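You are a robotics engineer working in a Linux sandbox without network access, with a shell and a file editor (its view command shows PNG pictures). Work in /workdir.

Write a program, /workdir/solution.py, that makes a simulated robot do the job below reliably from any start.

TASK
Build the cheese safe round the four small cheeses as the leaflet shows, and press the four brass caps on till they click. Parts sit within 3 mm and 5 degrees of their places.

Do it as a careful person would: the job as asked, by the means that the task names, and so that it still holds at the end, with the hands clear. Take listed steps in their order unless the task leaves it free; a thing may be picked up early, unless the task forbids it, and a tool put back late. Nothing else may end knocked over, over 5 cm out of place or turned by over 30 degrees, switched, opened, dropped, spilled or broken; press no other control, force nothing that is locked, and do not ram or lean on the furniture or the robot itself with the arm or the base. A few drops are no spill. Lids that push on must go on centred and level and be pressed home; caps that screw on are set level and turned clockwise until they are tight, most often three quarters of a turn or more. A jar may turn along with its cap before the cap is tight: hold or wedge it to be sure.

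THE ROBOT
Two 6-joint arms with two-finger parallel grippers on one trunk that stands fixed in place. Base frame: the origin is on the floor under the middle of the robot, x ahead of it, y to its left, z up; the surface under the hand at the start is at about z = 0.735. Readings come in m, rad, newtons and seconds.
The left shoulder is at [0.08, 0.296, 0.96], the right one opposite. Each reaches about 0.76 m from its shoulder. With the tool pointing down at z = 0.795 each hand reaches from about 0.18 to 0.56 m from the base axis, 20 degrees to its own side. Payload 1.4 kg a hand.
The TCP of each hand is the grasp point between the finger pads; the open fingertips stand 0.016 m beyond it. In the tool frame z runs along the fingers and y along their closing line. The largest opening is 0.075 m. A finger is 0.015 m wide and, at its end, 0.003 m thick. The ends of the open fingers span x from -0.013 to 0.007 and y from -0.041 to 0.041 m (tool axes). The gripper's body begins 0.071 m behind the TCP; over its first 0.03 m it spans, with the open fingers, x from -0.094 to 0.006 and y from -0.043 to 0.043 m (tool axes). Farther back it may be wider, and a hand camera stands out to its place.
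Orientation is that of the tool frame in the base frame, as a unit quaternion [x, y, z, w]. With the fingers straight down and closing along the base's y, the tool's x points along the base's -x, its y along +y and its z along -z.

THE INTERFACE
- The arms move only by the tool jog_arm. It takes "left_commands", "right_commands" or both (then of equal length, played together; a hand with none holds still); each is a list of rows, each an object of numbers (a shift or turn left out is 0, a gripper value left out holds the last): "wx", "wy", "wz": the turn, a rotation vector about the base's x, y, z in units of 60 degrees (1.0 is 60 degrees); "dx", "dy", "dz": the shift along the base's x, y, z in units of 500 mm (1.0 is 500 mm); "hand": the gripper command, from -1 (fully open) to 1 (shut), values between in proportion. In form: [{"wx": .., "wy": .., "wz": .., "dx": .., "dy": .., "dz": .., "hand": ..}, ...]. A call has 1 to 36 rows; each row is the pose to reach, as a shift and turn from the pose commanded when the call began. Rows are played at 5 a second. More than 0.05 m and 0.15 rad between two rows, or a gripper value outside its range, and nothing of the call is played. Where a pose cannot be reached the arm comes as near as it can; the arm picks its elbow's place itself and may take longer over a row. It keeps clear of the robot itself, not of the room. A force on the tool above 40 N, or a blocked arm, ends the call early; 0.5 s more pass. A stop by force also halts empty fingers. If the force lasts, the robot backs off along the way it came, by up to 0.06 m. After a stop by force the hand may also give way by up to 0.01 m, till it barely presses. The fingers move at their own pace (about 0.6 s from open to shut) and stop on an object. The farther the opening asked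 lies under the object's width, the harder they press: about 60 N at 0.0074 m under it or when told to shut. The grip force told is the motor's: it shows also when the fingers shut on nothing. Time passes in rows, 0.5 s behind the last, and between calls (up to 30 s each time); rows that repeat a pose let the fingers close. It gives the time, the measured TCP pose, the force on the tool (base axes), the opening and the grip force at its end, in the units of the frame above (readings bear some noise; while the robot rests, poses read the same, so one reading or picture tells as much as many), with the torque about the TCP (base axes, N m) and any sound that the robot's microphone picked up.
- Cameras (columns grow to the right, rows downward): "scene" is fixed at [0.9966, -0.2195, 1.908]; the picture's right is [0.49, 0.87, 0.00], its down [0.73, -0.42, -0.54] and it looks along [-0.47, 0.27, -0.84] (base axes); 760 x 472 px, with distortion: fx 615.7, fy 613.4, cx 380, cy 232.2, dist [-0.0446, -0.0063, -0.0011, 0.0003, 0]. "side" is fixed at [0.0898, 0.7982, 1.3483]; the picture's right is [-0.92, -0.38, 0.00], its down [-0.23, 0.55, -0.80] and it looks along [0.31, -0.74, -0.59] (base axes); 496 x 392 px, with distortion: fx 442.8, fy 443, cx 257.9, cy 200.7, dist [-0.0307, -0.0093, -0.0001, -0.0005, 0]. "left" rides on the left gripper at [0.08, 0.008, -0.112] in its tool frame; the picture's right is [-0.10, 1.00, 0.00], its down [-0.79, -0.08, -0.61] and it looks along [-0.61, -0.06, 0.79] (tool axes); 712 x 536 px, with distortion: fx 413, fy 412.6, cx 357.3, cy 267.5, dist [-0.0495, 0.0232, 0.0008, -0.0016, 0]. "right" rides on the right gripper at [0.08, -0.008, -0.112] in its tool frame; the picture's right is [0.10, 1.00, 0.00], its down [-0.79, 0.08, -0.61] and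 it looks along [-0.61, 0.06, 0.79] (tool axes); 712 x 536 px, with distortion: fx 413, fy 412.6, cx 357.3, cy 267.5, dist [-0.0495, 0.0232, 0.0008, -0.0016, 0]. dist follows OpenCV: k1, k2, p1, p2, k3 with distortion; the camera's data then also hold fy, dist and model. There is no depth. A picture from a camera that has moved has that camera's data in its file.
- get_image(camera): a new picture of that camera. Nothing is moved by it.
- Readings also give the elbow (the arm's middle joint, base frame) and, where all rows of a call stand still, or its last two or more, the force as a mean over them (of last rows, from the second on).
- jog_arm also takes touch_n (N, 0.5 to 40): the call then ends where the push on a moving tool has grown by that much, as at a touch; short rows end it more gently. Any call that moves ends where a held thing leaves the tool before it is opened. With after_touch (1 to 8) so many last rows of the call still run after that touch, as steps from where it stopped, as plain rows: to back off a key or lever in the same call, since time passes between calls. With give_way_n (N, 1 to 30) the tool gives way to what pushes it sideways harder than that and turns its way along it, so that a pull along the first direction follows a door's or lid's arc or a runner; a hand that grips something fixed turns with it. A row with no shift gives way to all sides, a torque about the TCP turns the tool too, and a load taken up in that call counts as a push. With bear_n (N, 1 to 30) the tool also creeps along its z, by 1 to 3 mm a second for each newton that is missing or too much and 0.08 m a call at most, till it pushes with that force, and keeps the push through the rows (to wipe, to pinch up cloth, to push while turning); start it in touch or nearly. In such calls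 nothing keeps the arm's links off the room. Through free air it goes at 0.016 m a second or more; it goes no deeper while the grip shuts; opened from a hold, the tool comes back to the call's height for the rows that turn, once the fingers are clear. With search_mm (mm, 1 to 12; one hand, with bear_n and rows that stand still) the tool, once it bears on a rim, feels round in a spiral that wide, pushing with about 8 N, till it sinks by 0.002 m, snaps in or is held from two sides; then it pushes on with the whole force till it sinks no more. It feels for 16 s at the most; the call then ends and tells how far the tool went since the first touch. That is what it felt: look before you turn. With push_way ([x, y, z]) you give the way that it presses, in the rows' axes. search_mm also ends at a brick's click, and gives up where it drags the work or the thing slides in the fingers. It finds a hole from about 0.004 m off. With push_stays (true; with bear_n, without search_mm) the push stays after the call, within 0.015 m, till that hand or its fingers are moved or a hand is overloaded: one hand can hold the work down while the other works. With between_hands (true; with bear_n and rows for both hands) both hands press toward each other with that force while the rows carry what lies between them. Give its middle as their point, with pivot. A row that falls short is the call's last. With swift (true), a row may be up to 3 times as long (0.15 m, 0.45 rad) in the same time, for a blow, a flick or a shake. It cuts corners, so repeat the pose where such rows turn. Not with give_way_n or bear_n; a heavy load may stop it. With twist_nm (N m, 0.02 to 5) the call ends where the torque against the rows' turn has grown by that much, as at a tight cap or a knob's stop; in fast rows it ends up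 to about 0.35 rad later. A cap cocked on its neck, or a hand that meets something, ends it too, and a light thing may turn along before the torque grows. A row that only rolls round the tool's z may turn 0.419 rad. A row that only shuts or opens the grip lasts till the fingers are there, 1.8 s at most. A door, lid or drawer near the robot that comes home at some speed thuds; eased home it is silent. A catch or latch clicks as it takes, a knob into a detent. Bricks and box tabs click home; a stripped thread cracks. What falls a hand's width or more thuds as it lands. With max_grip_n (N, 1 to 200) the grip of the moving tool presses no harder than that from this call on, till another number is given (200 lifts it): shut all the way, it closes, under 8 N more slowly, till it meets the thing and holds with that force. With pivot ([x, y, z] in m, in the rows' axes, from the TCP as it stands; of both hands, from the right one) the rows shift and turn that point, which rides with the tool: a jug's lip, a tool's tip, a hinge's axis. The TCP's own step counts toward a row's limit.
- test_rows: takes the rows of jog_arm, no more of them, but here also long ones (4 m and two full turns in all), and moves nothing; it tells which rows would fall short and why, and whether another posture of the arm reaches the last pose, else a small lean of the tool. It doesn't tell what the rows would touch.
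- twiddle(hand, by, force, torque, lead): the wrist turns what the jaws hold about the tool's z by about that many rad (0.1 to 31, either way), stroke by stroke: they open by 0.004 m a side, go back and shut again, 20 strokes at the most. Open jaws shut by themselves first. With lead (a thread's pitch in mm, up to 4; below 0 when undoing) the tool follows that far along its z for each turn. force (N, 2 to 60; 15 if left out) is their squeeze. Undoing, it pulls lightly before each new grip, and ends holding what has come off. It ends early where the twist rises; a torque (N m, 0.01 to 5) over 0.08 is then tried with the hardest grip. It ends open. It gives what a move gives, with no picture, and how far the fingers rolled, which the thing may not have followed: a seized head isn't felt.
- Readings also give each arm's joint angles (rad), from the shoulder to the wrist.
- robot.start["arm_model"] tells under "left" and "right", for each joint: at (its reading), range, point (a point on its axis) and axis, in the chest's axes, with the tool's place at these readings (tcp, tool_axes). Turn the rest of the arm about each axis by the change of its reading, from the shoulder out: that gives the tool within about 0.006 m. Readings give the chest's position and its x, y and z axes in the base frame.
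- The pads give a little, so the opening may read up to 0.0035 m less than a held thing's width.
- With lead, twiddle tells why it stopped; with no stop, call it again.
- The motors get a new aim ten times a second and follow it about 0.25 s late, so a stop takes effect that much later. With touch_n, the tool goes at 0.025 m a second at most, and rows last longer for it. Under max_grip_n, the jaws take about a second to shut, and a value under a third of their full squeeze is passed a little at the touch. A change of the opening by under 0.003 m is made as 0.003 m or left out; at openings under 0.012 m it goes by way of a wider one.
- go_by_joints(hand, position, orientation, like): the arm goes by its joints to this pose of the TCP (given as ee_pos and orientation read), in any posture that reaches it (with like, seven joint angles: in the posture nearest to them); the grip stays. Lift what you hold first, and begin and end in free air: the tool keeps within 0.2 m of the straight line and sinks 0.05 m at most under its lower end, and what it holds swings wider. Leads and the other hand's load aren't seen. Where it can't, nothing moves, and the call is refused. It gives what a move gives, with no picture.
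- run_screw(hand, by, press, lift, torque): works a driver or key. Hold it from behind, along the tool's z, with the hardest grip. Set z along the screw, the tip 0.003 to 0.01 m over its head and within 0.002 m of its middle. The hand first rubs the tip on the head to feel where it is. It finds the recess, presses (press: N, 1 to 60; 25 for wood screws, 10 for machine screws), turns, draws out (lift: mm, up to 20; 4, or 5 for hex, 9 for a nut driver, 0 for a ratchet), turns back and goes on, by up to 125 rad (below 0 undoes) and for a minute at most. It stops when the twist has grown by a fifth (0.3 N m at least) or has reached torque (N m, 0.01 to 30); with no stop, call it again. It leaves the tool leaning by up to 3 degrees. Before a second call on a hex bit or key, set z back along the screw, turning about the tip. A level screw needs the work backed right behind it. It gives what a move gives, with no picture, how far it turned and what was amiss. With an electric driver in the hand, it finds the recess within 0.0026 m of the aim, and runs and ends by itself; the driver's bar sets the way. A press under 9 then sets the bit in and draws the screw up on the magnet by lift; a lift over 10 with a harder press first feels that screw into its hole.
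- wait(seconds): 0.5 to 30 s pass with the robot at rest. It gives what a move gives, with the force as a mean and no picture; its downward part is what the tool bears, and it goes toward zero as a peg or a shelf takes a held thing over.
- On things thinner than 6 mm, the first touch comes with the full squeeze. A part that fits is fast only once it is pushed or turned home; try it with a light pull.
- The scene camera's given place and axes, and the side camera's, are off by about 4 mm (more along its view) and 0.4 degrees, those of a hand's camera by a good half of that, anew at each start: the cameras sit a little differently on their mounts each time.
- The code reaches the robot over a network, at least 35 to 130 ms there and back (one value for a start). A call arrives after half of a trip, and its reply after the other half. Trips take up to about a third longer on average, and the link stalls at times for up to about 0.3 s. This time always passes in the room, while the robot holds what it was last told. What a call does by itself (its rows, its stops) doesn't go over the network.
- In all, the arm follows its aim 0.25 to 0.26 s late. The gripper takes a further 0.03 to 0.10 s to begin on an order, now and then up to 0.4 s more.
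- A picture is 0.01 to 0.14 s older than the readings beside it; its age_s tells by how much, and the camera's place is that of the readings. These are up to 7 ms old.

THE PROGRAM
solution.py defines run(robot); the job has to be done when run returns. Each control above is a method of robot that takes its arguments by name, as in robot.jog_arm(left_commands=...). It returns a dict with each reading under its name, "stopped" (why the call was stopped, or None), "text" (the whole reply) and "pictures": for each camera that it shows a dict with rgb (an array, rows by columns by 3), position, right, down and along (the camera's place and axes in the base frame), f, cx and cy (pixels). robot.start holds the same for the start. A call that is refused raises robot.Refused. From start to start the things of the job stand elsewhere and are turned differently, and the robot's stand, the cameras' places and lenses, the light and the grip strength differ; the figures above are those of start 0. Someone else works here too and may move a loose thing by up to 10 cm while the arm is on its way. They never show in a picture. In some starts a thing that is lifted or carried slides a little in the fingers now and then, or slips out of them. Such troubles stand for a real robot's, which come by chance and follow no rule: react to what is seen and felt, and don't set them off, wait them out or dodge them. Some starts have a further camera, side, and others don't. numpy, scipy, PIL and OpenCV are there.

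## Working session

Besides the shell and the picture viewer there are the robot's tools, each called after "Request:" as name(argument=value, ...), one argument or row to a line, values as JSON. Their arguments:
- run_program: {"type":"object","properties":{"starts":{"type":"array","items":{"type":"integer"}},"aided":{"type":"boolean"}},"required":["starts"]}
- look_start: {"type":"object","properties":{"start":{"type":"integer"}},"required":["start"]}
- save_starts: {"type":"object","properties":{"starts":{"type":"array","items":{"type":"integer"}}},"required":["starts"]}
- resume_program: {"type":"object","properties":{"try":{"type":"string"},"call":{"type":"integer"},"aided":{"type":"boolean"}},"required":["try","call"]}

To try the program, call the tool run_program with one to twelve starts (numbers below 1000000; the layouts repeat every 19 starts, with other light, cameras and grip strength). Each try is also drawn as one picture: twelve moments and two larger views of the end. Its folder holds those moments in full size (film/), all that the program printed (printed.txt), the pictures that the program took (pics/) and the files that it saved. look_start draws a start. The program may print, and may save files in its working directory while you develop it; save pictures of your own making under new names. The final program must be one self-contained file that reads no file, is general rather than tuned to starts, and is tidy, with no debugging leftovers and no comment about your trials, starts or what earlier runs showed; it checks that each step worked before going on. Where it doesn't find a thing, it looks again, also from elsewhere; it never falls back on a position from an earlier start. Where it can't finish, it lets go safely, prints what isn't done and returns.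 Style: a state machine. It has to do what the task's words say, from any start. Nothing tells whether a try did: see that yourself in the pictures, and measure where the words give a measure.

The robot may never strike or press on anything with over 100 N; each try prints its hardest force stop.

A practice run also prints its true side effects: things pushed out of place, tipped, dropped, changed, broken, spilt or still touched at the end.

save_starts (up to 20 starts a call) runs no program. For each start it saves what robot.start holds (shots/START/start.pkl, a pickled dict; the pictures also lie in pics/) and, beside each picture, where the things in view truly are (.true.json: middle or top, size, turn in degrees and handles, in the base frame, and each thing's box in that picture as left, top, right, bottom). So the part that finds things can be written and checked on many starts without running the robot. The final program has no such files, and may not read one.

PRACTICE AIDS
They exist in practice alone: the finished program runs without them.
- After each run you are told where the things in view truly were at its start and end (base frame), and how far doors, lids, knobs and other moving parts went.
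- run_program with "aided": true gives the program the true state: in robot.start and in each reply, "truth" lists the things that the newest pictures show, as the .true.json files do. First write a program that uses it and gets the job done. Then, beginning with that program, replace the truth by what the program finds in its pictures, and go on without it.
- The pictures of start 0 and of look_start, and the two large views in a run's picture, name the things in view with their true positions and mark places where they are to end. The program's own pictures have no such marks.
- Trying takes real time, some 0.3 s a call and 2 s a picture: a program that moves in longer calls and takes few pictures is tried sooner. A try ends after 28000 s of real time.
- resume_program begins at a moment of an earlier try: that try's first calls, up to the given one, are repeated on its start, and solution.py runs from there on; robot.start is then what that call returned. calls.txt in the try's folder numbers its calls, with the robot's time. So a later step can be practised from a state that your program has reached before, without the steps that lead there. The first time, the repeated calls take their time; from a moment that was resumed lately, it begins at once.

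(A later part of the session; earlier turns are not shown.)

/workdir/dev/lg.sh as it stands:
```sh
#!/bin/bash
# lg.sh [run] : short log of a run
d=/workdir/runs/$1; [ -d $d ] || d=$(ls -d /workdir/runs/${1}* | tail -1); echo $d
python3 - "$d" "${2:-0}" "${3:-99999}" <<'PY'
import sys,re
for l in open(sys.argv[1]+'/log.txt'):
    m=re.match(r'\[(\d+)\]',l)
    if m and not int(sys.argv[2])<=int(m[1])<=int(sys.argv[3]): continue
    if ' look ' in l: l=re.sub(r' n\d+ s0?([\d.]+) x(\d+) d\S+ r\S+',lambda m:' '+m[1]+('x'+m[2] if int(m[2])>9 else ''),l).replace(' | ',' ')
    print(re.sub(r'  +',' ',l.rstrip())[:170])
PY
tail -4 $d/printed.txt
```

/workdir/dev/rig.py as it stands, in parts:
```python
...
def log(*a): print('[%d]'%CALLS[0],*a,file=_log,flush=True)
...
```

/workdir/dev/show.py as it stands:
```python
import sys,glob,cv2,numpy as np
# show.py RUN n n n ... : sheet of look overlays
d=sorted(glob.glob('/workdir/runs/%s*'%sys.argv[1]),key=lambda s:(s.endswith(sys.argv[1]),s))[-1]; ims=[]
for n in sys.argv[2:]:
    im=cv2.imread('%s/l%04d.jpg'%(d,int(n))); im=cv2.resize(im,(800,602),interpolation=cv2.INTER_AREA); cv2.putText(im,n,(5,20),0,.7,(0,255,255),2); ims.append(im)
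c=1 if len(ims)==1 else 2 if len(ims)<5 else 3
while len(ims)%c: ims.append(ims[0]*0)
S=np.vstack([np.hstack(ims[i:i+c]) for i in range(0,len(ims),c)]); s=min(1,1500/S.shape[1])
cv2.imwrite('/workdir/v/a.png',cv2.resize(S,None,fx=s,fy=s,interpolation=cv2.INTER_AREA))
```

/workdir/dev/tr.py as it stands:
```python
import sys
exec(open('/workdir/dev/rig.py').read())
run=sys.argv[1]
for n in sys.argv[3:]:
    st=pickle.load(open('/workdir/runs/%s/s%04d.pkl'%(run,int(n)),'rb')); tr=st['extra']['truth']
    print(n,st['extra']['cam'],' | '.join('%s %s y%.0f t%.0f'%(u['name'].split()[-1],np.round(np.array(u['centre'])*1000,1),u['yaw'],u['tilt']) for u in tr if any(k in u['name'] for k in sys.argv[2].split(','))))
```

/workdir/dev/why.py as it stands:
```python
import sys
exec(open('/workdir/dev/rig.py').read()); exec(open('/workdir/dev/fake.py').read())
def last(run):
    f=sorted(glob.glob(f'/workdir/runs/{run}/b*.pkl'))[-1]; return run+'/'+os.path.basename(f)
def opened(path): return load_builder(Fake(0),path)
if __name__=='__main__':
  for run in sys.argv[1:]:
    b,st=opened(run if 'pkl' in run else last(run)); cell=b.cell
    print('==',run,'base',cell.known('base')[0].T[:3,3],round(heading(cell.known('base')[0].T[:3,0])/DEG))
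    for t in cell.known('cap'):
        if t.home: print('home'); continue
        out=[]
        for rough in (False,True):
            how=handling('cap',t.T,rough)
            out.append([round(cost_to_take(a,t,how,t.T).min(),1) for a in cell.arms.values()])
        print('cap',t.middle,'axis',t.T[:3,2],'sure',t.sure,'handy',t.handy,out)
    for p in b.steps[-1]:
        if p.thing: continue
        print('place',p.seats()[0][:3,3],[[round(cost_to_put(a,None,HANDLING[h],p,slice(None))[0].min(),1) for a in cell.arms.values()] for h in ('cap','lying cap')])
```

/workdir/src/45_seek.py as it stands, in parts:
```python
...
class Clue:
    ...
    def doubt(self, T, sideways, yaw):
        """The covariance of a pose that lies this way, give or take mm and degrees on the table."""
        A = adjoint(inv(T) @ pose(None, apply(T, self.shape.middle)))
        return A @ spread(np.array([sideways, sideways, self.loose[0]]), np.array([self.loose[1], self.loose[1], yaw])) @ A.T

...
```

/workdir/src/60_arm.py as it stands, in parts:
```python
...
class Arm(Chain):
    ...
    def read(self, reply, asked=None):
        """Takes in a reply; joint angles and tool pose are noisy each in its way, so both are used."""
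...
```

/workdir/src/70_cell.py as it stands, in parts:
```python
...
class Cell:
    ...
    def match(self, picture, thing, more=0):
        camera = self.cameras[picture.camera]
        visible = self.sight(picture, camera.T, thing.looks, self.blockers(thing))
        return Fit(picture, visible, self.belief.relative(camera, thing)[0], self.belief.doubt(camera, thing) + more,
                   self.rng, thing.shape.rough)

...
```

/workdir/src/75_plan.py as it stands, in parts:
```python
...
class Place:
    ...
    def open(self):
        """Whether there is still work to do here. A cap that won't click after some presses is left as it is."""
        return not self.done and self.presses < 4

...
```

```bash
cd /workdir; dev/lg.sh 035_start56 205 300 | grep -v "== \| look " | head -44| cut -c1-140;  dev/lg.sh 035_start46 250 285 | grep -v "== \| look " | head -24| cut -c1-200
```

```text
/workdir/runs/035_start56
[205] offset [-0.35 0.11 -0.07 0.07 0.19 0.09] ERR -0.4 -0.7 -1.6 yaw 0.0 tilt 0.2/0.0
[206] offset [ 0.46 0.5 0.66 0.16 0.67 -0.03] ERR 0.5 -0.4 -0.9 yaw 0.0 tilt 0.6/0.0
[209] offset [ 0. 0. 0. 0. -0. 0.] ERR -0.1 -0.8 -0.6 yaw 0.0 tilt 0.2/0.0
[210] offset [ 0.37 0.47 0.47 -1.04 -1.2 -0.02] ERR -0.0 -0.1 -0.1 yaw 0.0 tilt 1.8/0.0
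[210] move post left 1.3 [0.61 0.35 0.74] Place tilt 40 40 [ 0.56 -0.03 0.75] [ 0. 0. 105.] 0.0
[213] reach True True 0.5 0.3
[217] grasp miss [ 1.2 -0.31 4.07] opening 21.1 49.6
[219] in hand [ 1.75 -0. 2.51 -0.41 0.24 -0.59]
[222] offset [ 0.64 -1.99 47.87 0.28 0.58 1.18] ERR 0.5 -2.0 0.9 yaw 2.2 tilt 0.6/1.0
[225] offset [ 1.75 0.46 26.96 0.51 -0.33 0.32] ERR 1.3 -1.9 1.0 yaw 2.3 tilt 0.6/0.0
[226] offset [ 1.72 0.65 27. 0.55 -0.33 0.43] ERR 1.2 -1.8 1.0 yaw 2.4 tilt 0.6/0.0
[232] slide [ 18.65 -13.76 15.09 5.27 4.97 1.64] [-2.78 0.27 1.83]
[233] right [ 14.86 -10.77 14. -0.9 -1.44 1.56] [ 1.46 -0.46 4.52]
[234] press [10.24 -8.66 12.59 -1.92 -1.66 0.73] [ 1.65 -1.2 10.59]
[236] offset [ 9.3 -7.6 16.55 -1.21 -1.32 0.69] ERR -0.0 -1.2 1.5 yaw 1.7 tilt 1.8/1.0
[237] offset [ 9.14 -7.14 16.56 -0.92 -1.19 0.94] ERR 1.0 -1.2 1.5 yaw 1.9 tilt 1.5/1.0
[237] TROUBLE the post did not go down
[240] offset [ 0.46 -8.74 45.89 -3.15 0.22 0.54] ERR 1.9 -2.5 2.8 yaw 2.5 tilt 3.2/0.0
[243] offset [-4.05 -0.34 33.58 -0.14 0.07 -0.35] ERR 1.0 -2.2 1.6 yaw 2.6 tilt 0.2/2.0
[244] offset [-4.05 -0.39 33.54 -0.18 0.07 -0.34] ERR 1.0 -2.2 1.5 yaw 2.7 tilt 0.2/2.0
[250] slide [-14.65 11.58 15.97 -5.87 -5.21 -1.39] [-1.05 2.53 3.41]
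[251] right [-10.96 9.24 14.83 0.66 1.17 -1.35] [-4.31 3.44 3.76]
[252] press [-8.94 -2.51 12.3 -0.82 1.83 -0.18] [-1.32 0.15 9.08]
[254] offset [-5.97 1.38 15.17 1.65 0.48 -0.6 ] ERR 2.4 -5.0 0.1 yaw 2.4 tilt 1.7/7.0
[255] offset [-6.81 4.47 16.48 3.46 1.05 -0.42] ERR 2.3 -4.3 1.3 yaw 2.6 tilt 3.6/7.0
[255] TROUBLE the post did not go down
[259] offset [ 1.9 2.33 38.53 2.13 0.18 0.56] ERR 1.0 -3.1 1.5 yaw 2.6 tilt 2.1/4.0
[262] offset [ 0.63 0.06 25.32 0.36 -0.14 0.01] ERR 1.3 -3.2 2.3 yaw 3.0 tilt 0.4/3.0
[263] offset [ 0.66 0.34 25.34 0.36 -0.15 -0.03] ERR 1.3 -2.9 2.3 yaw 3.0 tilt 0.4/3.0
[268] slide [ 21.73 -14.4 15.53 5.1 4.52 2.16] [-0.43 -0.84 2.53]
[269] right [ 17.07 -11.2 14.52 -1.36 -1.96 2.04] [1.63 0.1 5. ]
[270] press [13.39 -9.2 12.99 -2.04 -2.22 1.08] [ 0.04 0.79 10.18]
[272] offset [ 7.8 -7.22 15.49 -1.12 -0.7 0.72] ERR 0.2 -2.0 0.5 yaw 2.7 tilt 1.3/2.0
[273] offset [ 7.9 -6.46 15.72 -0.98 -0.74 0.89] ERR 0.2 -1.4 0.7 yaw 2.9 tilt 1.2/2.0
[273] TROUBLE the post did not go down
[277] offset [ 1.51 -5.28 46.19 -0.6 0.17 0.4 ] ERR 0.9 -2.2 1.2 yaw 2.4 tilt 0.6/2.0
[280] offset [ 0.12 0.88 32.39 1.45 -0.1 0.09] ERR 1.9 -2.8 0.4 yaw 2.1 tilt 1.5/2.0
[281] offset [ 0.02 1.02 32.48 1.46 -0.09 0.06] ERR 1.8 -2.7 0.5 yaw 2.1 tilt 1.5/2.0
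[285] slide [-14.41 11.42 15.04 -6.08 -5.5 -1.64] [-1.05 1.76 3.52]
[286] right [-11.14 9.32 13.92 0.78 0.86 -1.4 ] [-2.45 2.12 4.51]
[287] press [-8.33 -1.01 11.44 -0.38 1.46 -0.52] [-2.68 1.77 8.03]
[289] offset [-3.94 7.26 14.71 3.54 0.05 -0.41] ERR 2.7 -3.5 -0.4 yaw 2.6 tilt 3.5/5.0
[290] offset [-4.81 8.55 15.39 4.13 0.46 -0.17] ERR 2.4 -3.0 0.2 yaw 2.8 tilt 4.2/5.0
/workdir/runs/035_start46
[250] grasp miss [-0.21 0.15 -1.21] opening 21.1 59.4
[252] in hand [-1.7 0. -0.93 0.36 0.18 -0.19]
[254] offset [ 0.18 -1.05 45.6 -0.21 0.15 -0.03] ERR 0.1 -0.7 0.6 yaw 1.0 tilt 0.3/1.0
[257] offset [ 0.79 0.47 30.77 0.2 -0.03 -0.12] ERR 0.4 -0.7 0.8 yaw -0.1 tilt 0.2/0.0
[258] offset [ 0.54 0.57 31.04 0.09 -0. -0.13] ERR 0.2 -0.5 1.0 yaw -0.1 tilt 0.1/0.0
[264] slide [-9.32 10.98 15.19 -5.54 -5.98 -0.7 ] [ 3.85 -0.99 5.28]
[265] right [-6.53 9.98 14.47 1.03 0.6 -0.59] [-3.76 1.26 5.28]
[266] press [-2.72 8.24 13.37 0.64 0.67 -0.19] [-1.41 -0.62 11.8 ]
[268] offset [-3.93 3.36 15.67 0.31 0.46 -0.37] ERR 0.1 -1.2 -0.3 yaw 0.6 tilt 0.6/0.0
[269] offset [-4.04 3.97 16.82 -0.07 0.23 -0.34] ERR -0.3 -0.1 0.8 yaw 0.7 tilt 0.2/0.0
[269] TROUBLE the post did not go down
[272] offset [-4.2 -0.83 46.91 -0.55 0.42 -0.37] ERR 0.0 -0.3 0.9 yaw 0.6 tilt 0.7/1.0
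[275] offset [-0.64 2.21 26.5 0.51 -0.04 -0.28] ERR -0.1 -0.4 1.5 yaw 0.7 tilt 0.5/1.0
[276] offset [-0.59 2.26 26. 0.56 -0.06 -0.27] ERR -0.1 -0.4 1.0 yaw 0.7 tilt 0.6/1.0
[281] slide [ 4.09 2.39 7.47 -6.47 6.66 0.23] [ 4.76 -2.27 1.91]
[282] right [1.44 2.18 0.59 0.84 0.11 0.22] [-2.14 1.16 -0.18]
[283] press [-0.28 1.81 -1.49 0.2 -0.09 -0.05] [-5.2 2.1 4.54]
[285] offset [ 0.7 -0.93 1.8 -0.18 -0.02 0. ] ERR 0.4 -0.6 0.8 yaw 0.0 tilt 0.2/0.0
T 571 out of reach
T 571 out of reach
Not done: 3 x cap
578 calls 175 s cpu
```

```bash
cd /workdir; dev/lg.sh 035_start56 219 263 | grep  " look " | cut -c1-140; python3 dev/show.py 035_start56 225 226 262 263
```

```text
[219] look left 0.1s post3 .76 post2 .92 post1 .81
[222] look left 0.0s post3 .90
[225] look right 0.2s base0 .95 panel3 .91 panel2 .90 post0 .91 post3 .87
[226] look left 0.0s post3 .88
[236] look right 0.2s base0 .79 panel3 .65 !panel2 .49 post0 .89 post3 .82
[237] look left 0.1s post3 .89
[240] look left 0.1s post3 .87
[243] look right 0.1s base0 .87 roof0 .88 post3 .73 rack0 .64
[244] look left 0.0s post3 .75
[254] look right 0.1s base0 .87 roof0 .85 rack0 .65 post3 .75
[255] look left 0.0s post3 .78
[259] look left 0.1s post3 .84
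[262] look right 0.2s base0 .93 !post3 .48 rack0 .77 !post3 .48 !post3 .54 !post3 .47x12
[263] look left 0.0s post3 .80
```

View /workdir/v/a.png

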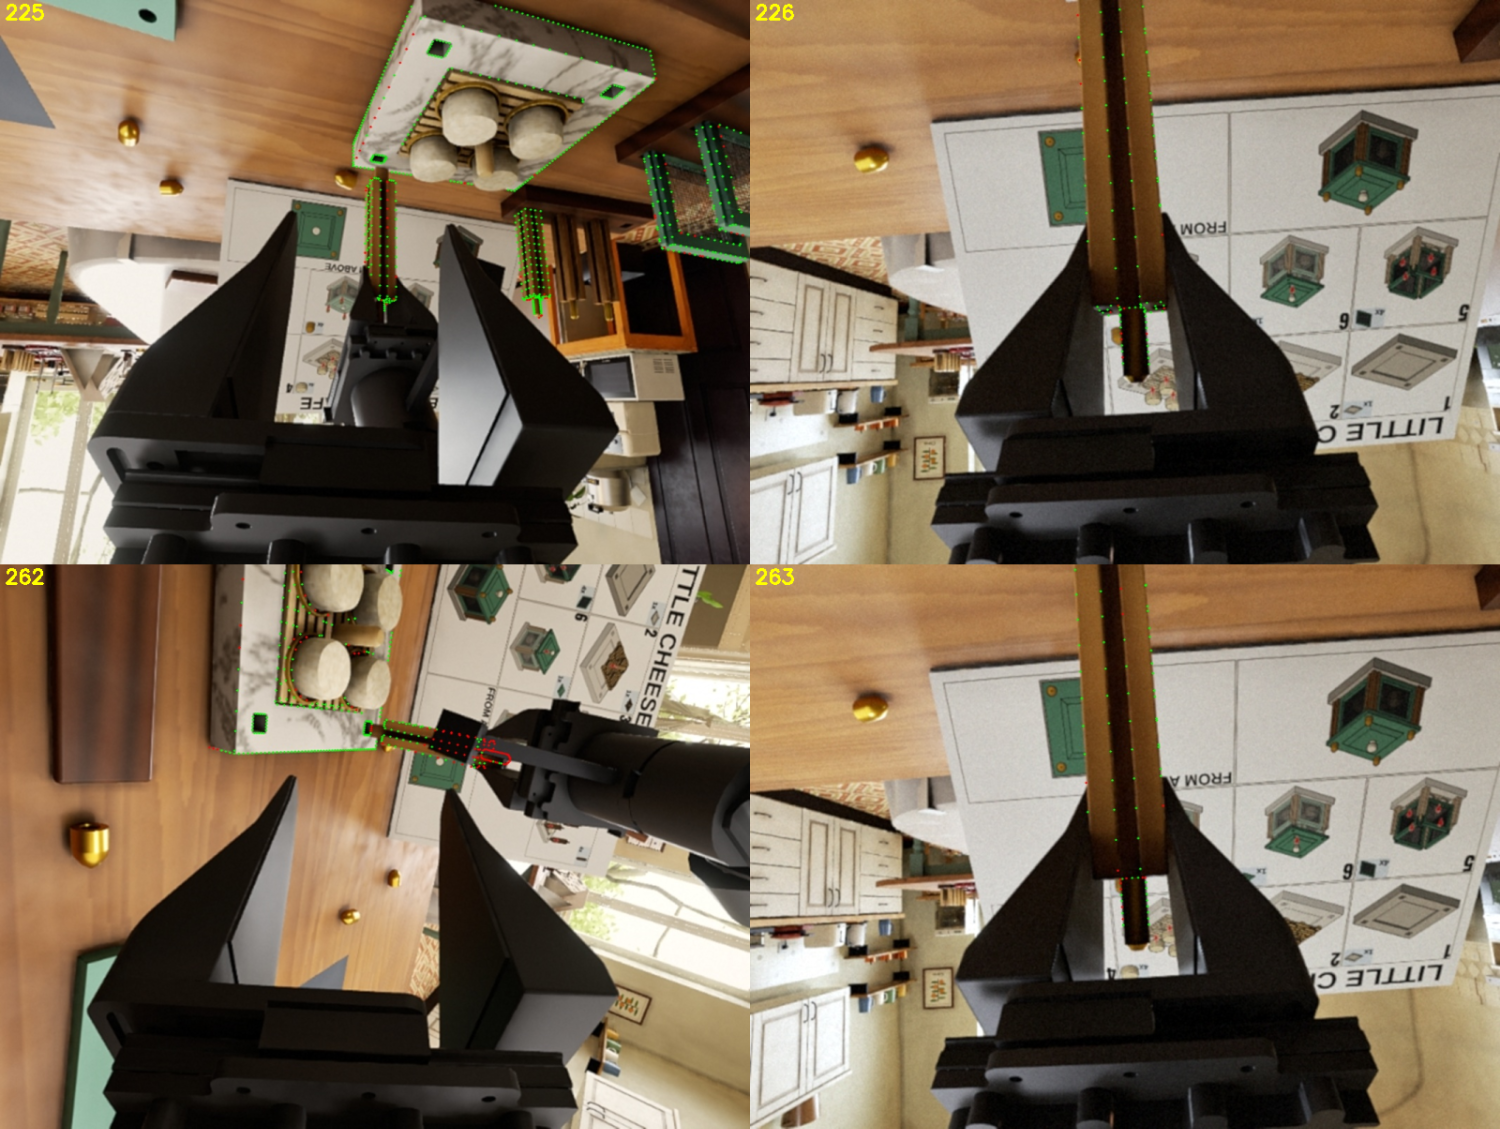

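```bash
cd /workdir; cat > /tmp/p.py <<'E'
exec(open('/workdir/dev/why.py').read().split("if __name__")[0])
import re
R=collections.defaultdict(list)
for d in sorted(glob.glob('/workdir/runs/035_start*')):
    L=open(d+'/log.txt').read().split('\n')
    for k,l in enumerate(L):
        m=re.match(r'\[(\d+)\] == (tuck|lower|slot_in)',l)
        if not m or 'ERR' not in L[k-1]: continue
        b,st=opened('%s/b%04d.pkl'%(os.path.basename(d),int(m[1])))
        if not b.arm.held: continue
        C=b.cell.belief.doubt(b.move.place.carrier.thing,b.thing); s=np.sqrt(np.linalg.eigvalsh(C[:2,:2]).max())/MM
        e=[float(x) for x in L[k-1].split('ERR')[1].split()[:2]]
        nxt=next((x for x in L[k:] if 'TROUBLE' in x or '== release' in x),'')
        R[b.thing.kind].append((s,np.hypot(*e),'TROUBLE' in nxt))
for k,v in R.items():
    v=np.array(v); v=v[np.argsort(v[:,0])]; print(k,len(v))
    for p in np.array_split(v,4 if len(v)>12 else 1): print('  sigma %.2f-%.2f err mean %.2f max %.2f fails %d/%d'%(p[0,0],p[-1,0],p[:,1].mean(),p[:,1].max(),p[:,2].sum(),len(p)))
print(np.array(R['post'])[np.array(R['post'])[:,2]>0])
E
OMP_NUM_THREADS=1 python3 /tmp/p.py; cat src/10_math.py | sed -n 1,99p | grep -n "def " ; sed -n 1,200p src/40_fit.py
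```

```text
rack 11
  sigma 0.11-0.22 err mean 0.65 max 2.02 fails 0/11
cheese 43
  sigma 0.20-0.25 err mean 0.58 max 1.00 fails 0/11
  sigma 0.26-0.31 err mean 0.73 max 1.14 fails 0/11
  sigma 0.31-0.45 err mean 0.59 max 1.22 fails 0/11
  sigma 0.46-1.40 err mean 1.94 max 9.59 fails 1/10
post 45
  sigma 0.14-0.17 err mean 0.60 max 1.24 fails 0/12
  sigma 0.17-0.20 err mean 0.65 max 1.36 fails 0/11
  sigma 0.20-0.32 err mean 0.95 max 1.88 fails 1/11
  sigma 0.32-1.58 err mean 1.89 max 3.24 fails 4/11
panel 60
  sigma 0.24-0.31 err mean 0.88 max 1.40 fails 1/15
  sigma 0.31-0.36 err mean 1.65 max 2.88 fails 8/15
  sigma 0.38-0.69 err mean 1.52 max 3.89 fails 10/15
  sigma 0.71-3.05 err mean 2.68 max 5.61 fails 10/15
roof 7
  sigma 0.33-0.44 err mean 1.12 max 2.08 fails 0/7
cap 6
  sigma 0.24-0.91 err mean 0.73 max 0.92 fails 0/6
[[0.21 0.54 1.  ]
 [0.81 2.16 1.  ]
 [0.87 2.42 1.  ]
 [1.58 3.18 1.  ]
 [0.99 3.24 1.  ]]
5:def unit(v):
10:def rot(v):
14:def rotvec(R):
18:def turn_about(axis, angle):
30:def pose(R=None, p=(0, 0, 0)):
37:def shift(x, y, z):
41:def moved(T, d):
45:def inv(T):
50:def apply(T, P):
54:def step_pose(d):
58:def pose_step(T):
62:def between(A, B, share):
68:def apart(A, B):
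74:def adjoint(T):
83:def spread(shifts, turns):
88:def heading(v):
92:def wrap(a, period=2 * np.pi):
96:def lean(T):

# ---------------------------------------------------------------- fitting a shape to a picture

class Outline:
    """Edge samples of a shape at a pose T in the camera's axes, as they fall in the picture."""

    def __init__(self, picture, edges, T):
        self.edges, self.cue = edges, edges[:, CUE].astype(int)
        P = apply(T, edges[:, AT])
        self.uv = picture.project(P)
        along = unit(picture.project(P + 1e-4 * edges[:, ALONG] @ T[:3, :3].T) - self.uv)
        normal = np.c_[-along[:, 1], along[:, 0]]
        inward = picture.project(P + 1e-4 * edges[:, INWARD] @ T[:3, :3].T) - self.uv
        self.normal = normal * np.where((normal * inward).sum(1) < 0, -1, 1)[:, None]
        n = self.normal * picture.focal / P[:, 2:]
        pull = np.c_[n, -(n * P[:, :2]).sum(1) / P[:, 2]] @ T[:3, :3]
        self.slope = np.c_[pull, np.cross(edges[:, AT], pull)]      # pixels along the normal per change of pose

    def weigh(self, root):
        """For a doubt of root times its transpose: how each sample moves with it, and how much each should count.
        The few samples that alone fix some direction count for more."""
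        slope = self.slope @ root
        say = (slope @ np.linalg.inv(slope.T @ slope + np.eye(6) * len(slope) * 0.05) * slope).sum(1) + 1e-9
        return slope, 0.4 / len(say) + 0.6 * say / say.sum()


def search_pose(picture, edges, T, root, rng):
    """Coarse to fine random search for the pose, among those that the doubt allows, whose edges show best."""
    edges = edges[::max(1, len(edges) // 130)]
    outline = Outline(picture, edges, T)
    slope, weight = outline.weigh(root)
    gram = slope.T @ (slope * weight[:, None])
    reach = np.sqrt(np.trace(gram))
    if reach < 1.2:
        return T
    levels = [w for w in (12, 8, 5, 3, 2, 1.5) if w <= max(1.5, 0.6 * reach)]
    z = np.vstack([np.zeros((1, 6)), rng.normal(size=(int(np.clip(120 * reach, 300, 1800)), 6)) * 1.25])
    for width in levels + [1.5]:
        d = z @ root.T
        R = T[:3, :3] @ Rotation.from_rotvec(d[:, 3:]).as_matrix()
        P = edges[:, AT] @ R.transpose(0, 2, 1) + apply(T, d[:, :3])[:, None]
        uv = picture.project(P.astype(np.float32))
        step = contrast(picture.cues(width / 2 if width > 2 else 0), outline.cue,
                        uv + outline.normal * width, uv - outline.normal * width)
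        step[np.any((uv < 1) | (uv > picture.size - 2), -1)] = 0.15
        order = np.argsort(0.006 * (z ** 2).sum(1) - step @ weight)
        best = z[order[:24]]
        jitter = np.linalg.cholesky(np.linalg.inv(gram * (3.0 / width) ** 2 + np.eye(6) * 3))
        z = np.vstack([best, np.repeat(best, 18, 0) + rng.normal(size=(24 * 18, 6)) @ jitter.T])
    return T @ step_pose(root @ best[0])


def find_edges(picture, outline, reach):
    """For each sample: the distance to the likeliest edge along its normal, and how clear that edge is."""
    s = np.arange(-np.ceil(reach) - 2, np.ceil(reach) + 2.1, 0.5)
    path = outline.uv + s[:, None, None] * outline.normal
    beside = np.c_[-outline.normal[:, 1], outline.normal[:, 0]]
    colour = sum(pick(picture.rgb, path + beside * k) for k in (-1.0, 0.0, 1.0)) / 3
    change = np.linalg.norm(colour[3:] + colour[2:-1] - colour[1:-2] - colour[:-3], axis=2) / 2
    middle, s = (path[1:-2] + path[2:-1]) / 2, (s[1:-2] + s[2:-1]) / 2
    clear = contrast(picture.cues(0), outline.cue, middle + 1.5 * outline.normal, middle - 1.5 * outline.normal)
    clear = np.maximum(clear, np.minimum(change / 25, 0.7 * (outline.cue == ANY) + 0.45 * (outline.cue >= GLOSSY)))
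    peak = np.zeros(change.shape, bool)
    peak[1:-1] = (change[1:-1] >= change[2:]) & (change[1:-1] > change[:-2]) & (change[1:-1] > 3)
    merit = peak * clear * np.sqrt(np.minimum(change, 30)) * np.exp(-(s[:, None] / reach) ** 2)
    k, i = np.clip(merit.argmax(0), 1, len(s) - 2), np.arange(len(outline.uv))
    a, b, c = change[k - 1, i], change[k, i], change[k + 1, i]
    offset = s[k] + 0.5 * np.clip(0.5 * (a - c) / np.minimum(a - 2 * b + c, -1e-6), -1, 1)
    return offset, np.where(merit[k, i] > 0, np.clip((clear[k, i] - 0.1) / 0.5, 0, 1), 0)


class Fit:
    """What a picture tells of a pose: information and evidence about its change from the expected one."""

    def __init__(self, picture, visible, expected, cov, rng, rough=0.0):
        self.T, self.share, self.count, self.surprise = expected, 0.0, 0, 0.0
        edges = visible(expected)
        if len(edges) < 8:
            return
        root = np.linalg.cholesky(cov + np.eye(6) * 1e-14)
        T = search_pose(picture, edges, expected, root, rng)
        prior, glare = np.linalg.inv(cov + np.eye(6) * 1e-14), 0.0
        blur = np.hypot(1, rough * picture.focal[0] / np.linalg.norm(T[:3, 3]))
        for turn, reach in enumerate(np.array([2, 1, 0.5, 0]) + 1.5 * blur):
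            if turn < 2:
                edges = visible(T)
                if len(edges) < 8:
                    return
            outline = Outline(picture, edges, T)
            offset, clear = find_edges(picture, outline, reach)
            now = pose_step(inv(expected) @ T)
            wanted = offset + outline.slope @ now
            for _ in range(4):
                weight = clear / (1 + ((wanted - outline.slope @ now - glare) / (0.4 * reach)) ** 2) ** 2
                weight /= (0.35 * blur) ** 2 * (3 + weight.sum() / 25)       # neighbouring samples share their errors
                common = weight / (weight.sum() + (0.3 * blur) ** -2)        # all edges may show a little too far out or in
                pull = (outline.slope - common @ outline.slope) * weight[:, None]
                self.information, self.evidence = pull.T @ outline.slope, pull.T @ wanted
                now = np.linalg.solve(prior + self.information, self.evidence)
                glare = common @ (wanted - outline.slope @ now)
            T = expected @ step_pose(now)
        self.T, self.edges = T, edges
        self.miss, self.glare = wanted - outline.slope @ now - glare, glare
        self.found = (clear > 0.3) & (np.abs(self.miss) < blur)
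        self.count, self.share = len(edges), self.found @ outline.weigh(root)[1]
        self.surprise, self.misfit = now @ prior @ now, np.where(self.found, np.abs(self.miss) / blur, 1).mean()
```

```bash
cd /workdir; dev/lg.sh 035_start40 25 62 | cut -c1-220 | head -60; grep -l "slipped\|left the" runs/*/log.txt runs/*/printed.txt 2>/dev/null | head -20
```

```text
/workdir/runs/035_start40
[26] look left 0.2s roof0 .89 rack0 .75 cap3 .96
[31] look left 0.1s roof0 .90 rack0 .76
[31] found cap [ 0.38 -0.12 0.74] 1.66
[31] == survey
[33] look left 0.1s roof0 .98 rack0 .80
[33] again cap [ 0.38 -0.12 0.74]
[33] found cap [ 0.38 -0.12 0.74] 1.58
[33] == survey
[33] == choose
[33] move rack right 0.8 [ 0.58 -0.07 0.73] Place tilt 29 29 [0.48 0.11 0.76] [ 0. 0. 38.] 0.0
[33] == reach
[37] look right 0.3s base0 .90 rack0 .75 panel3 .94 post0 .66
[37] reach True True 0.4 0.0
[37] == grasp
[39] look right 0.5s base0 .84 rack0 .71 panel3 .94 rack0 .71 rack0 .71 rack0 .70
[41] grasp miss [0.04 0.82 2.04] opening 12.6 57.4
[43] look right 0.8s base0 .84 rack0 .68 panel3 .94 post0 .70 rack0 .68 rack0 .68 rack0 .68
[43] in hand [ 1.24 0.07 1.28 -0.1 -0.08 -0.29]
[43] == carry
[44] TROUBLE stopped in row 5 (right hand): the held thing left the tool; the commanded pose is now the measured one
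[44] == recover
[46] == survey
[48] look right 0.2s base0 .87 panel2 .95 panel1 .65 panel0 .72
[48] == survey
[50] look right 0.2s base0 .73 post0 .77 panel1 .95 post1 .89
[50] == survey
[52] look right 0.2s base0 .85 panel3 .76 post0 .89 post2 .89
[52] == survey
[54] look right 0.2s base0 .87 post0 .92 post1 .88 post2 .67
[54] == survey
[56] look right 0.1s base0 .81 panel3 .89
[56] == survey
[58] look right 0.2s base0 .89 panel0 .97 panel1 .87 panel2 .94
[58] == survey
[60] look right 0.1s base0 .79 post0 .95
[60] == survey
[62] look right 0.2s base0 .87 panel1 .67 panel0 .91 panel2 .94
[62] == survey
T 437 out of reach
T 437 out of reach
Not done: 3 x panel, 1 x roof, 4 x cap
438 calls 173 s cpu
runs/022_start10/log.txt
runs/023_start2/log.txt
runs/026_start22/log.txt
runs/035_start40/log.txt
runs/022_start10/printed.txt
runs/023_start2/printed.txt
runs/026_start22/printed.txt
runs/035_start40/printed.txt
```

```bash
cd /workdir; for r in 022_start10 023_start2 026_start22; do grep -B8 "slipped\|left the" runs/$r/log.txt | grep "move\|TROUBLE\|==" | tail -4 | cut -c1-160; echo; done; python3 dev/tr.py 035_start40 rack 43 48 50 52 54 56 58 60 62 | cut -c1-100 | head -5; dev/lg.sh 035_start40 62 140 | grep "move\|found\|again\|overview" | head; cat src/45_seek.py
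```

```text
[399] move panel left 0.7 [0.39 0.29 0.74] [0.37 0.05 0.76] Place tilt 30 30 [  0.   0. 107.] 0.0
[399] == reach
[402] == grasp
[409] TROUBLE stopped on the way: stopped in row 7 (left hand): the held thing left the tool; the commanded pose is now the measured one

[121] == grasp
[127] == carry
[128] TROUBLE stopped in row 8 (left hand): the held thing left the tool; the commanded pose is now the measured one

[482] move roof right 0.5 [ 0.4  -0.31  0.74] [0.48 0.05 0.87] Place tilt 30 30 [ 0.  0. 41.] 0.0
[482] == reach
[485] == grasp
[490] TROUBLE stopped in row 6 (right hand): the held thing left the tool; the commanded pose is now the measured one

43 right rack [582. -72. 789.] y-85 t0
48 right rack [568. -20. 774.] y-76 t17
50 right rack [568. -20. 774.] y-76 t17
52 right rack [568. -20. 774.] y-76 t17
54 right rack [568. -20. 774.] y-76 t17
[74] found rack [ 0.57 -0.03 0.76] 0.9
[76] again rack [ 0.57 -0.03 0.76]
[76] found rack [ 0.57 -0.03 0.76] 1.14
[76] move rack right 0.9 [ 0.57 -0.03 0.74] Place tilt 36 36 [0.48 0.11 0.76] [ 0. 0. 38.] 0.0
[103] move cheese left 0.6 [0.33 0.06 0.74] Place tilt 14 12 [0.51 0.09 0.77] [ 0. 0. 24.] 0.0
[134] move cheese left 0.5 [ 0.32 -0.09 0.74] Place tilt 9 5 [0.5 0.15 0.77] [ 0. 0. 24.] 0.0


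# ---------------------------------------------------------------- seeking a thing anywhere on the table

PALE, MINT, GOLD, WALNUT, STRIPED = range(5)
TABLE_TOP = np.array([(0.205, -0.56), (0.88, 0.56)])


def spots(xs, ys, zs):
    return np.array(list(itertools.product(*map(np.atleast_1d, (xs, ys, zs)))), float)


def fence(half_x, half_y, z):
    """Spots round a rectangle."""
    share = np.array([-0.7, 0, 0.7])
    return np.vstack([spots((-half_x, half_x), share * half_y, z), spots(share * half_x, (-half_y, half_y), z)])


def hoop(radius, z):
    return circle(radius, z, ANY, count=8)[:, AT] / MM


def hollowness(picture, T):
    """For a cap at T in the camera's axes: 1 if its hole faces the camera and is dark, -1 if it should be and isn't."""
    hole, rim = (np.percentile(pick(picture.rgb, picture.project(apply(T, hoop(r, 0) * MM))[None])[..., 0], 25) for r in (2, 6.8))
    facing = np.clip(unit(T[:3, 3]) @ T[:3, 2] / 0.3 - 0.7, 0, 1)
    return facing * np.clip((0.75 - hole / (rim + 1)) / 0.2, -1, 1)


class Clue:
    """One way for a thing to lie on the table, and the colours that it shows then.
    Marks are (spots in mm, tint, weight): with a negative weight the tint should end before those spots."""

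    def __init__(self, shape, step, yaws, marks, rest=np.eye(4), loose=(0.7, 0.2), least=0.3, worth=0.0):
        self.shape, self.step, self.rest, self.loose = shape, step * MM, rest, loose
        self.least, self.worth = least, worth       # the score that a seed needs, and the merit that a find needs
        self.yaws = np.array(yaws) * DEG
        self.marks = [(P * MM, tint, weight) for P, tint, weight in marks]

    def doubt(self, T, sideways, yaw):
        """The covariance of a pose that lies this way, give or take mm and degrees on the table."""
        A = adjoint(inv(T) @ pose(None, apply(T, self.shape.middle)))
        return A @ spread(np.array([sideways, sideways, self.loose[0]]), np.array([self.loose[1], self.loose[1], yaw])) @ A.T

    def seeds(self, picture, eye, unexplained, area):
        """The likeliest poses, each with its score."""
        xs, ys = (np.arange(a, b, self.step) for a, b in area.T)
        grid = spots(xs, ys, TABLE)
        seen = apply(inv(eye), grid).astype(np.float32)
        shown = picture.shows(seen, -30)
        if not shown.any():
            return []
        grid, seen = grid[shown], seen[shown]
        scores = np.zeros((len(self.yaws), len(grid)))
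        for P, tint, weight in self.marks:
            image = np.where(unexplained, picture.tints[tint], np.float32(0.3))
            image[[0, -1]] = image[:, [0, -1]] = 0.3
            for score, yaw in zip(scores, self.yaws):
                uv = picture.project((P @ rz(yaw).T @ eye[:3, :3]).astype(np.float32)[:, None] + seen)
                score += weight * np.hstack([pick(image, part) for part in np.array_split(uv, 1 + len(grid) // 30000, 1)]).mean(0)
        best, found = scores.max(0), []
        while len(found) < 8 and best.max() > self.least:
            k = best.argmax()
            found.append((best[k], pose(rz(self.yaws[scores[:, k].argmax()]), grid[k]) @ self.rest))
            best[np.linalg.norm(grid - grid[k], axis=1) < 3.5 * self.step] = 0
        return found


def all_clues():
    card = np.vstack([spots(149 * t, (-180, -60, 60, 180), 5 + 257 * t) for t in (0.1, 0.5, 0.9)])
    beside_card = np.vstack([spots(149 * t, (-240, 240), 5 + 257 * t) for t in (0.1, 0.5, 0.9)])
    pins, rails, square = (-78, -26, 26, 78), (-75, -25, 25, 75), range(0, 90, 10)
    return {
        "leaflet": [Clue(SHAPES["leaflet"], 14, range(-36, 37, 6), [
            (card, PALE, 0.6), (spots((15, 170), (-190, 0, 190), 3), PALE, 0.4), (beside_card, PALE, -0.3),
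            (fence(118, 235, 0) + (95, 0, 0), PALE, -0.5)], least=0.25, worth=1.0)],
        "base": [Clue(SHAPES["base"], 9, square, [(fence(76, 76, 28), PALE, 0.6), (spots((-40, 0, 40), (-40, 0, 40), 21), PALE, 0.4),
                                                  (fence(112, 112, 14), PALE, -0.8)])],
        "roof": [Clue(SHAPES["roof"], 9, square, [(fence(74, 74, PLATE), MINT, 0.6), (fence(38, 38, 23), MINT, 0.4),
                                                  (fence(102, 102, 5), MINT, -0.8)])],
        "holder": [Clue(row_shape("holder"), 6, range(-30, 31, 6), [
            (spots(rails, (-52, -20, 20, 52), 109), MINT, 0.6), (spots(rails, (-53, 53), (50, 85)), MINT, 0.4),
            (spots(rails, (-75, 75), 112), MINT, -0.35), (spots((-97, 97), (-40, 0, 40), 112), MINT, -0.35)], least=0.2)],
        "stand": [Clue(row_shape("stand"), 6, range(48, 133, 7), [
            (spots(pins, 0, (136, 142, 148)), GOLD, 0.5), (spots(pins, 0, (50, 80, 110)), GOLD, 0.2), (fence(99, 21, 14), WALNUT, 0.5),
            (spots((-104, -52, 0, 52, 104), 0, 146), GOLD, -0.3), (fence(122, 44, 4), WALNUT, -0.4)], least=0.15)],
        "rack": [Clue(SHAPES["rack"], 7, square, [(spots((-42, -20, 20, 42), (-42, -20, 20, 42), 9), STRIPED, 1),
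                                                  (fence(72, 72, 5), STRIPED, -1)], least=0.2)],
        "cheese": [Clue(SHAPES["cheese"], 5, [0], [(hoop(11, 24), PALE, 1), (hoop(36, 17), PALE, -0.8)], shift(0, 0, 0.005), (4, 10), 0.45)],
        "cap": [Clue(SHAPES["bare cap"], 3, [0], [(hoop(5.5, 9), GOLD, 1), (hoop(22, 9), GOLD, -1)], rest, (1, 2), 0.45, 0.75)
                for rest in (pose(ry(np.pi / 2), (-0.011, 0, 0.009)), np.eye(4))]}


CLUES = all_clues()
```

```bash
cd /workdir; cat src/20_solids.py src/30_camera.py; sed -n 28,45p src/10_math.py; cat dev/ed.py
```

```text
# ---------------------------------------------------------------- solids and edges

class Solid:
    """A convex body, kept as its corners and the planes of its faces."""

    def __init__(self, corners):
        self.corners = np.asarray(corners, float)
        planes = np.unique(np.round(ConvexHull(self.corners).equations, 6), axis=0)
        self.normals, self.offsets = planes[:, :3], planes[:, 3]
        self.middle = (self.corners.min(0) + self.corners.max(0)) / 2
        self.radius = np.linalg.norm(self.corners - self.middle, axis=1).max()

    def gap(self, P):
        """How far points lie outside (never more than truly); negative inside."""
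        return (P @ self.normals.T + self.offsets).max(-1)

    def hides(self, eye, P, margin):
        """Which points have this body, grown by margin, between them and the eye."""
        start = self.normals @ eye + self.offsets - margin
        rate = (P - eye) @ self.normals.T
        t = -start / np.where(np.abs(rate) < 1e-12, 1e-12, rate)
        enter = np.where(rate < 0, t, 0).max(1)
        return enter < np.minimum(np.where(rate >= 0, t, 1).min(1), 1)


def box(x, y, z):
    """A block from three ranges in mm; a single number is a half width about zero."""
    ranges = [(-v, v) if np.isscalar(v) else v for v in (x, y, z)]
    return Solid(np.array(list(itertools.product(*ranges))) * MM)


def drum(*rings, at=(0, 0), sides=12):
    """A turned body from (radius, height) pairs in mm."""
    a = np.arange(sides) * 2 * np.pi / sides
    return Solid(np.array([(at[0] + r * np.cos(t), at[1] + r * np.sin(t), z) for r, z in rings for t in a]) * MM)


# An edge sample is one row: its place, the edge's direction, the way into the face that it bounds,
# that face's normal (zero for an outline that is seen from all round) and the cue that it shows in.
AT, ALONG, INWARD, FACING, CUE = slice(0, 3), slice(3, 6), slice(6, 9), slice(9, 12), 12
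WHITE, GREEN, LIGHT, BRASS, DARK, ANY, GLOSSY, SHINY = range(8)     # the last two: green and brass that glare may wash out


def samples(P, along, inward, facing, cue):
    P = np.atleast_2d(P)
    parts = [np.broadcast_to(v, P.shape) for v in (P, unit(along), unit(inward), facing)]
    return np.c_[np.hstack(parts), np.full(len(P), cue)]


def line(a, b, inward, facing, cue, pitch=5.0):
    """Samples along a straight edge, given in mm."""
    a, b = np.array(a, float), np.array(b, float)
    length = np.linalg.norm(b - a)
    end = min(0.25, 2.0 / length)
    t = np.linspace(end, 1 - end, max(2, int(length / pitch)))[:, None]
    return samples((a + (b - a) * t) * MM, b - a, inward, facing, cue)


CORNERS = np.array([(1, 1), (-1, 1), (-1, -1), (1, -1)])


def oblong(half_x, half_y, z, cue, at=(0, 0), hole=False, pitch=5.0):
    """Samples round a level rectangle that faces up, or round a hole in such a face."""
    K = np.c_[CORNERS * (half_x, half_y) + at, np.full(4, z)]
    return np.vstack([line(a, b, np.cross(UP, b - a) * (-1 if hole else 1), UP, cue, pitch)
                      for a, b in zip(K, np.roll(K, -1, 0))])


def circle(radius, z, cue, at=(0, 0), hole=False, count=16, facing=UP):
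    a = (np.arange(count) + 0.5) * 2 * np.pi / count
    out = np.c_[np.cos(a), np.sin(a), 0 * a]
    return samples((out * radius + (*at, z)) * MM, np.cross(UP, out), out if hole else -out, facing, cue)



def rim(solid, eye, cue, pitch=4.0):
    """Samples along the outline that a convex body shows to an eye."""
    view = unit(solid.middle - eye)
    across = unit(np.cross(view, np.eye(3)[np.abs(view).argmin()]))
    rays = solid.corners - eye
    flat = rays @ np.c_[across, np.cross(view, across)] / np.maximum(rays @ view, 1e-3)[:, None]
    K = solid.corners[cv2.convexHull((flat * 1000).astype(np.float32), returnPoints=False).ravel()]
    sides = np.roll(K, -1, 0) - K
    ends = np.r_[0, np.cumsum(np.linalg.norm(sides, axis=1))]
    s = np.linspace(0, ends[-1], max(36, int(ends[-1] / (pitch * MM))), endpoint=False) + 0.7 * MM
    k = np.minimum(np.searchsorted(ends, s, side="right") - 1, len(K) - 1)
    P = K[k] + unit(sides[k]) * (s - ends[k])[:, None]
    return samples(P, sides[k], solid.middle - P, (0, 0, 0), cue)


class Shape:
    """A part's look: solids that take up room and hide things, fixed edges, and bodies seen by their outline.
    An edge shows in green only where none of the painted solids lies behind it."""

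    def __init__(self, solids, edges=(), rims=(), rough=0.0, painted=()):
        self.solids, self.rims, self.rough, self.painted = solids, rims, rough * MM, painted
        self.edges = np.vstack([np.zeros((0, 13)), *edges])
        corners = np.vstack([s.corners for s in solids])
        self.low, self.high = corners.min(0), corners.max(0)
        self.middle, self.radius = (self.low + self.high) / 2, np.linalg.norm(self.high - self.low) / 2

    def hides(self, eye, P, margin):
        return np.any([s.hides(eye, P, margin) for s in self.solids], 0)

    def seen_from(self, eye):
        """The edges that an eye, given in the part's axes, could see if nothing else were there."""
        facing = self.edges[:, FACING]
        front = ((unit(eye - self.edges[:, AT]) * facing).sum(1) > 0.12) | ~facing.any(1)

        def backed(E, solids):
            behind = eye + (E[:, AT] - 0.5 * MM * E[:, INWARD] - eye) * 3
            return np.any([np.zeros(len(E), bool)] + [s.hides(eye, behind, 0) for s in solids], 0)

        E = np.vstack([self.edges[front]] + [rim(solid, eye, cue) for solid, cue in self.rims])
        E[backed(E, self.painted), CUE] = ANY
        return E[~self.hides(eye, E[:, AT], -0.3 * MM)]

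    def gap(self, P, far):
        """How far points lie outside; beyond far, a rough answer is enough."""
        gap = np.linalg.norm(np.maximum(np.maximum(self.low - P, P - self.high), 0), axis=-1)
        near = gap < far
        if near.any():
            exact = np.min([s.gap(P[near]) for s in self.solids], 0)
            gap[near] = np.where(gap[near] > 0, np.maximum(gap[near], exact), exact)
        return gap

    def balls(self):
        """Points all over its surface, as balls of no size."""
        grids = [np.linspace(a, b, int((b - a) / 0.012) + 2) for a, b in zip(self.low, self.high)]
        P = np.array(list(itertools.product(*grids)))
        gap = self.gap(P, 1)
        P = np.vstack([P[(gap < 1e-4) & (gap > -0.006)]] + [s.corners[::1 + len(s.corners) // 24] for s in self.solids])
        return np.c_[P, np.zeros(len(P))]


def placed(T, balls):
    P = apply(T, balls[:, :3])
    return np.concatenate([P, np.broadcast_to(balls[:, 3:], P.shape[:-1] + (1,))], -1)


def clearance(balls, obstacles, far=0.04):
    """For each set of balls, the least gap to the (pose, shape) obstacles, told up to far."""
    P, radius = balls[..., :3], balls[..., 3]
    low, high = (P - radius[..., None]).min(1), (P + radius[..., None]).max(1)
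    least = np.full(len(balls), far)
    for T, shape in obstacles:
        middle, half = apply(T, shape.middle), np.abs(T[:3, :3]) @ (shape.high - shape.low) / 2 + far
        near = np.all((low < middle + half) & (high > middle - half), 1)
        if near.any():
            gap = shape.gap(apply(inv(T), P[near]), far + radius[near]) - radius[near]
            least[near] = np.minimum(least[near], gap.min(1))
    return least


def hidden(blockers, P, margin=1.5 * MM):
    """Which points, given in a camera's axes, lie behind a blocker; each comes with the camera's pose in its axes."""
    out = np.zeros(len(P), bool)
    rays, ranges = unit(P), np.linalg.norm(P, axis=1)
    for T, shape in blockers:
        middle = apply(inv(T), shape.middle)
        nearest = rays * np.clip(rays @ middle, 0, ranges)[:, None]
        near = ~out & (np.linalg.norm(nearest - middle, axis=1) < shape.radius + margin)
        if near.any():
            short = P[near] - rays[near] * 2.5 * margin
            out[near] = shape.hides(T[:3, 3], apply(T, short), margin if shape.hides(T[:3, 3], T[None, :3, 3], margin)[0] == 0 else 0)
    return out

# ---------------------------------------------------------------- pictures

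class Picture:
    """One picture with its lens, and the cue maps in which the parts' edges are sought."""

    def __init__(self, camera, data):
        self.camera = camera
        self.rgb = np.asarray(data["rgb"], np.float32)
        self.focal = np.array([data["f"], data.get("fy", data["f"])])
        self.centre = np.array([data["cx"], data["cy"]]) - 0.5
        self.dist = np.asarray(data.get("dist", np.zeros(5)), float)
        self.size = np.array(self.rgb.shape[1::-1])
        u, _, v = np.linalg.svd(np.array([data["right"], data["down"], data["along"]]).T)
        self.given = pose(u @ v, data["position"])
        self.maps = {}

    def project(self, P):
        xy = P[..., :2] / np.maximum(P[..., 2:], 1e-3)
        x, y = xy[..., 0], xy[..., 1]
        k1, k2, p1, p2 = self.dist[:4]
        r = np.minimum(x * x + y * y, 1.6)
        gain = 1 + r * (k1 + k2 * r)
        bent = np.stack([x * gain + 2 * p1 * x * y + p2 * (r + 2 * x * x),
                         y * gain + 2 * p2 * x * y + p1 * (r + 2 * y * y)], -1)
        return bent * self.focal + self.centre

    def rays(self, uv):
        K = np.array([[self.focal[0], 0, self.centre[0]], [0, self.focal[1], self.centre[1]], [0, 0, 1]])
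        xy = cv2.undistortPoints(np.asarray(uv, float).reshape(-1, 1, 2), K, self.dist).reshape(-1, 2)
        return np.c_[xy, np.ones(len(xy))]

    def shows(self, P, border=4):
        uv = self.project(P)
        return (P[..., 2] > 0.02) & np.all((uv > border) & (uv < self.size - 1 - border), -1)

    def cues(self, blur):
        """Maps in which a part stands out by about one from what is round it."""
        if blur not in self.maps:
            if blur == 0:
                r, g, b = cv2.split(np.log(cv2.GaussianBlur(self.rgb, (0, 0), 0.7) + 12))
                light, green, brass = (r + g + b) / 3, (g - r) / 0.3, (0.3 * r + 0.7 * g - b) / 0.35
                self.maps[0] = np.stack([b / 0.45, green, light / 0.25, brass, -light / 0.5, light / 0.2, green, brass])
            else:
                self.maps[blur] = np.stack([cv2.GaussianBlur(m, (0, 0), blur) for m in self.cues(0)])
        return self.maps[blur]

    def tints(self):
        """Maps, from 0 to 1, of how well each pixel has the kit's colours."""
        def above(x, width):
            return np.clip(0.5 + x / width, 0, 1)

        def blurred(image, width):
            return cv2.GaussianBlur(image, (0, 0), width)

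        r, g, b = cv2.split(np.log(blurred(self.rgb, 0.7) + 12))
        red, yellow, light = r - g, g - b, (r + g + b) / 3
        grain = blurred(np.abs(light - blurred(light, 2)), 2.5)
        return np.stack([above(0.17 - red, 0.1) * above(red + 0.1, 0.08) * above(0.33 - yellow, 0.14) * above(light - 4.85, 0.5),
                         above(-0.1 - red, 0.1) * above(yellow + 0.03, 0.1),
                         above(yellow - 0.72, 0.3) * above(0.58 - red, 0.2),
                         above(4.4 - light, 0.5) * above(red - 0.15, 0.2),
                         above(grain - 0.06, 0.08) * blurred(above(yellow - 0.25, 0.2) * above(0.35 - red, 0.1), 2)])


def pick(image, uv):
    uv = uv.astype(np.float32)
    return cv2.remap(image, uv[..., 0], uv[..., 1], cv2.INTER_LINEAR, borderMode=cv2.BORDER_REPLICATE)


def contrast(maps, cue, inside, outside):
    """How well the cue maps step down from the inside points to the outside ones; edges run along axis 1."""
    step = np.zeros(inside.shape[:2], np.float32)
    for c in np.unique(cue):
        own = cue == c
        d = pick(maps[c], inside[:, own]) - pick(maps[c], outside[:, own])
        if c == SHINY:
            d = np.maximum(d, 0.6 * (pick(maps[LIGHT], inside[:, own]) - pick(maps[LIGHT], outside[:, own])))
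        step[:, own] = np.abs(d) * 0.7 if c == ANY else d
    return np.clip(step, -0.4, 1)



def pose(R=None, p=(0, 0, 0)):
    R, p = np.eye(3) if R is None else R, np.asarray(p, float)
    T = np.zeros(np.broadcast_shapes(R.shape[:-2], p.shape[:-1]) + (4, 4))
    T[..., :3, :3], T[..., :3, 3], T[..., 3, 3] = R, p, 1
    return T


def shift(x, y, z):
    return pose(None, (x, y, z))


def moved(T, d):
    return pose(T[..., :3, :3], T[..., :3, 3] + d)


def inv(T):
def sub(p,*pairs):
    p='/workdir/src/'+p if '/' not in p else p
    s=open(p).read()
    for a,b in pairs:
        assert s.count(a)==1,(p,a,s.count(a)); s=s.replace(a,b)
    open(p,'w').write(s)
def block(p,a,b,new):
    p='/workdir/src/'+p if '/' not in p else p
    s=open(p).read(); i=s.index(a); j=len(s) if b is None else s.index(b,i+1); open(p,'w').write(s[:i]+new+s[j:])
```

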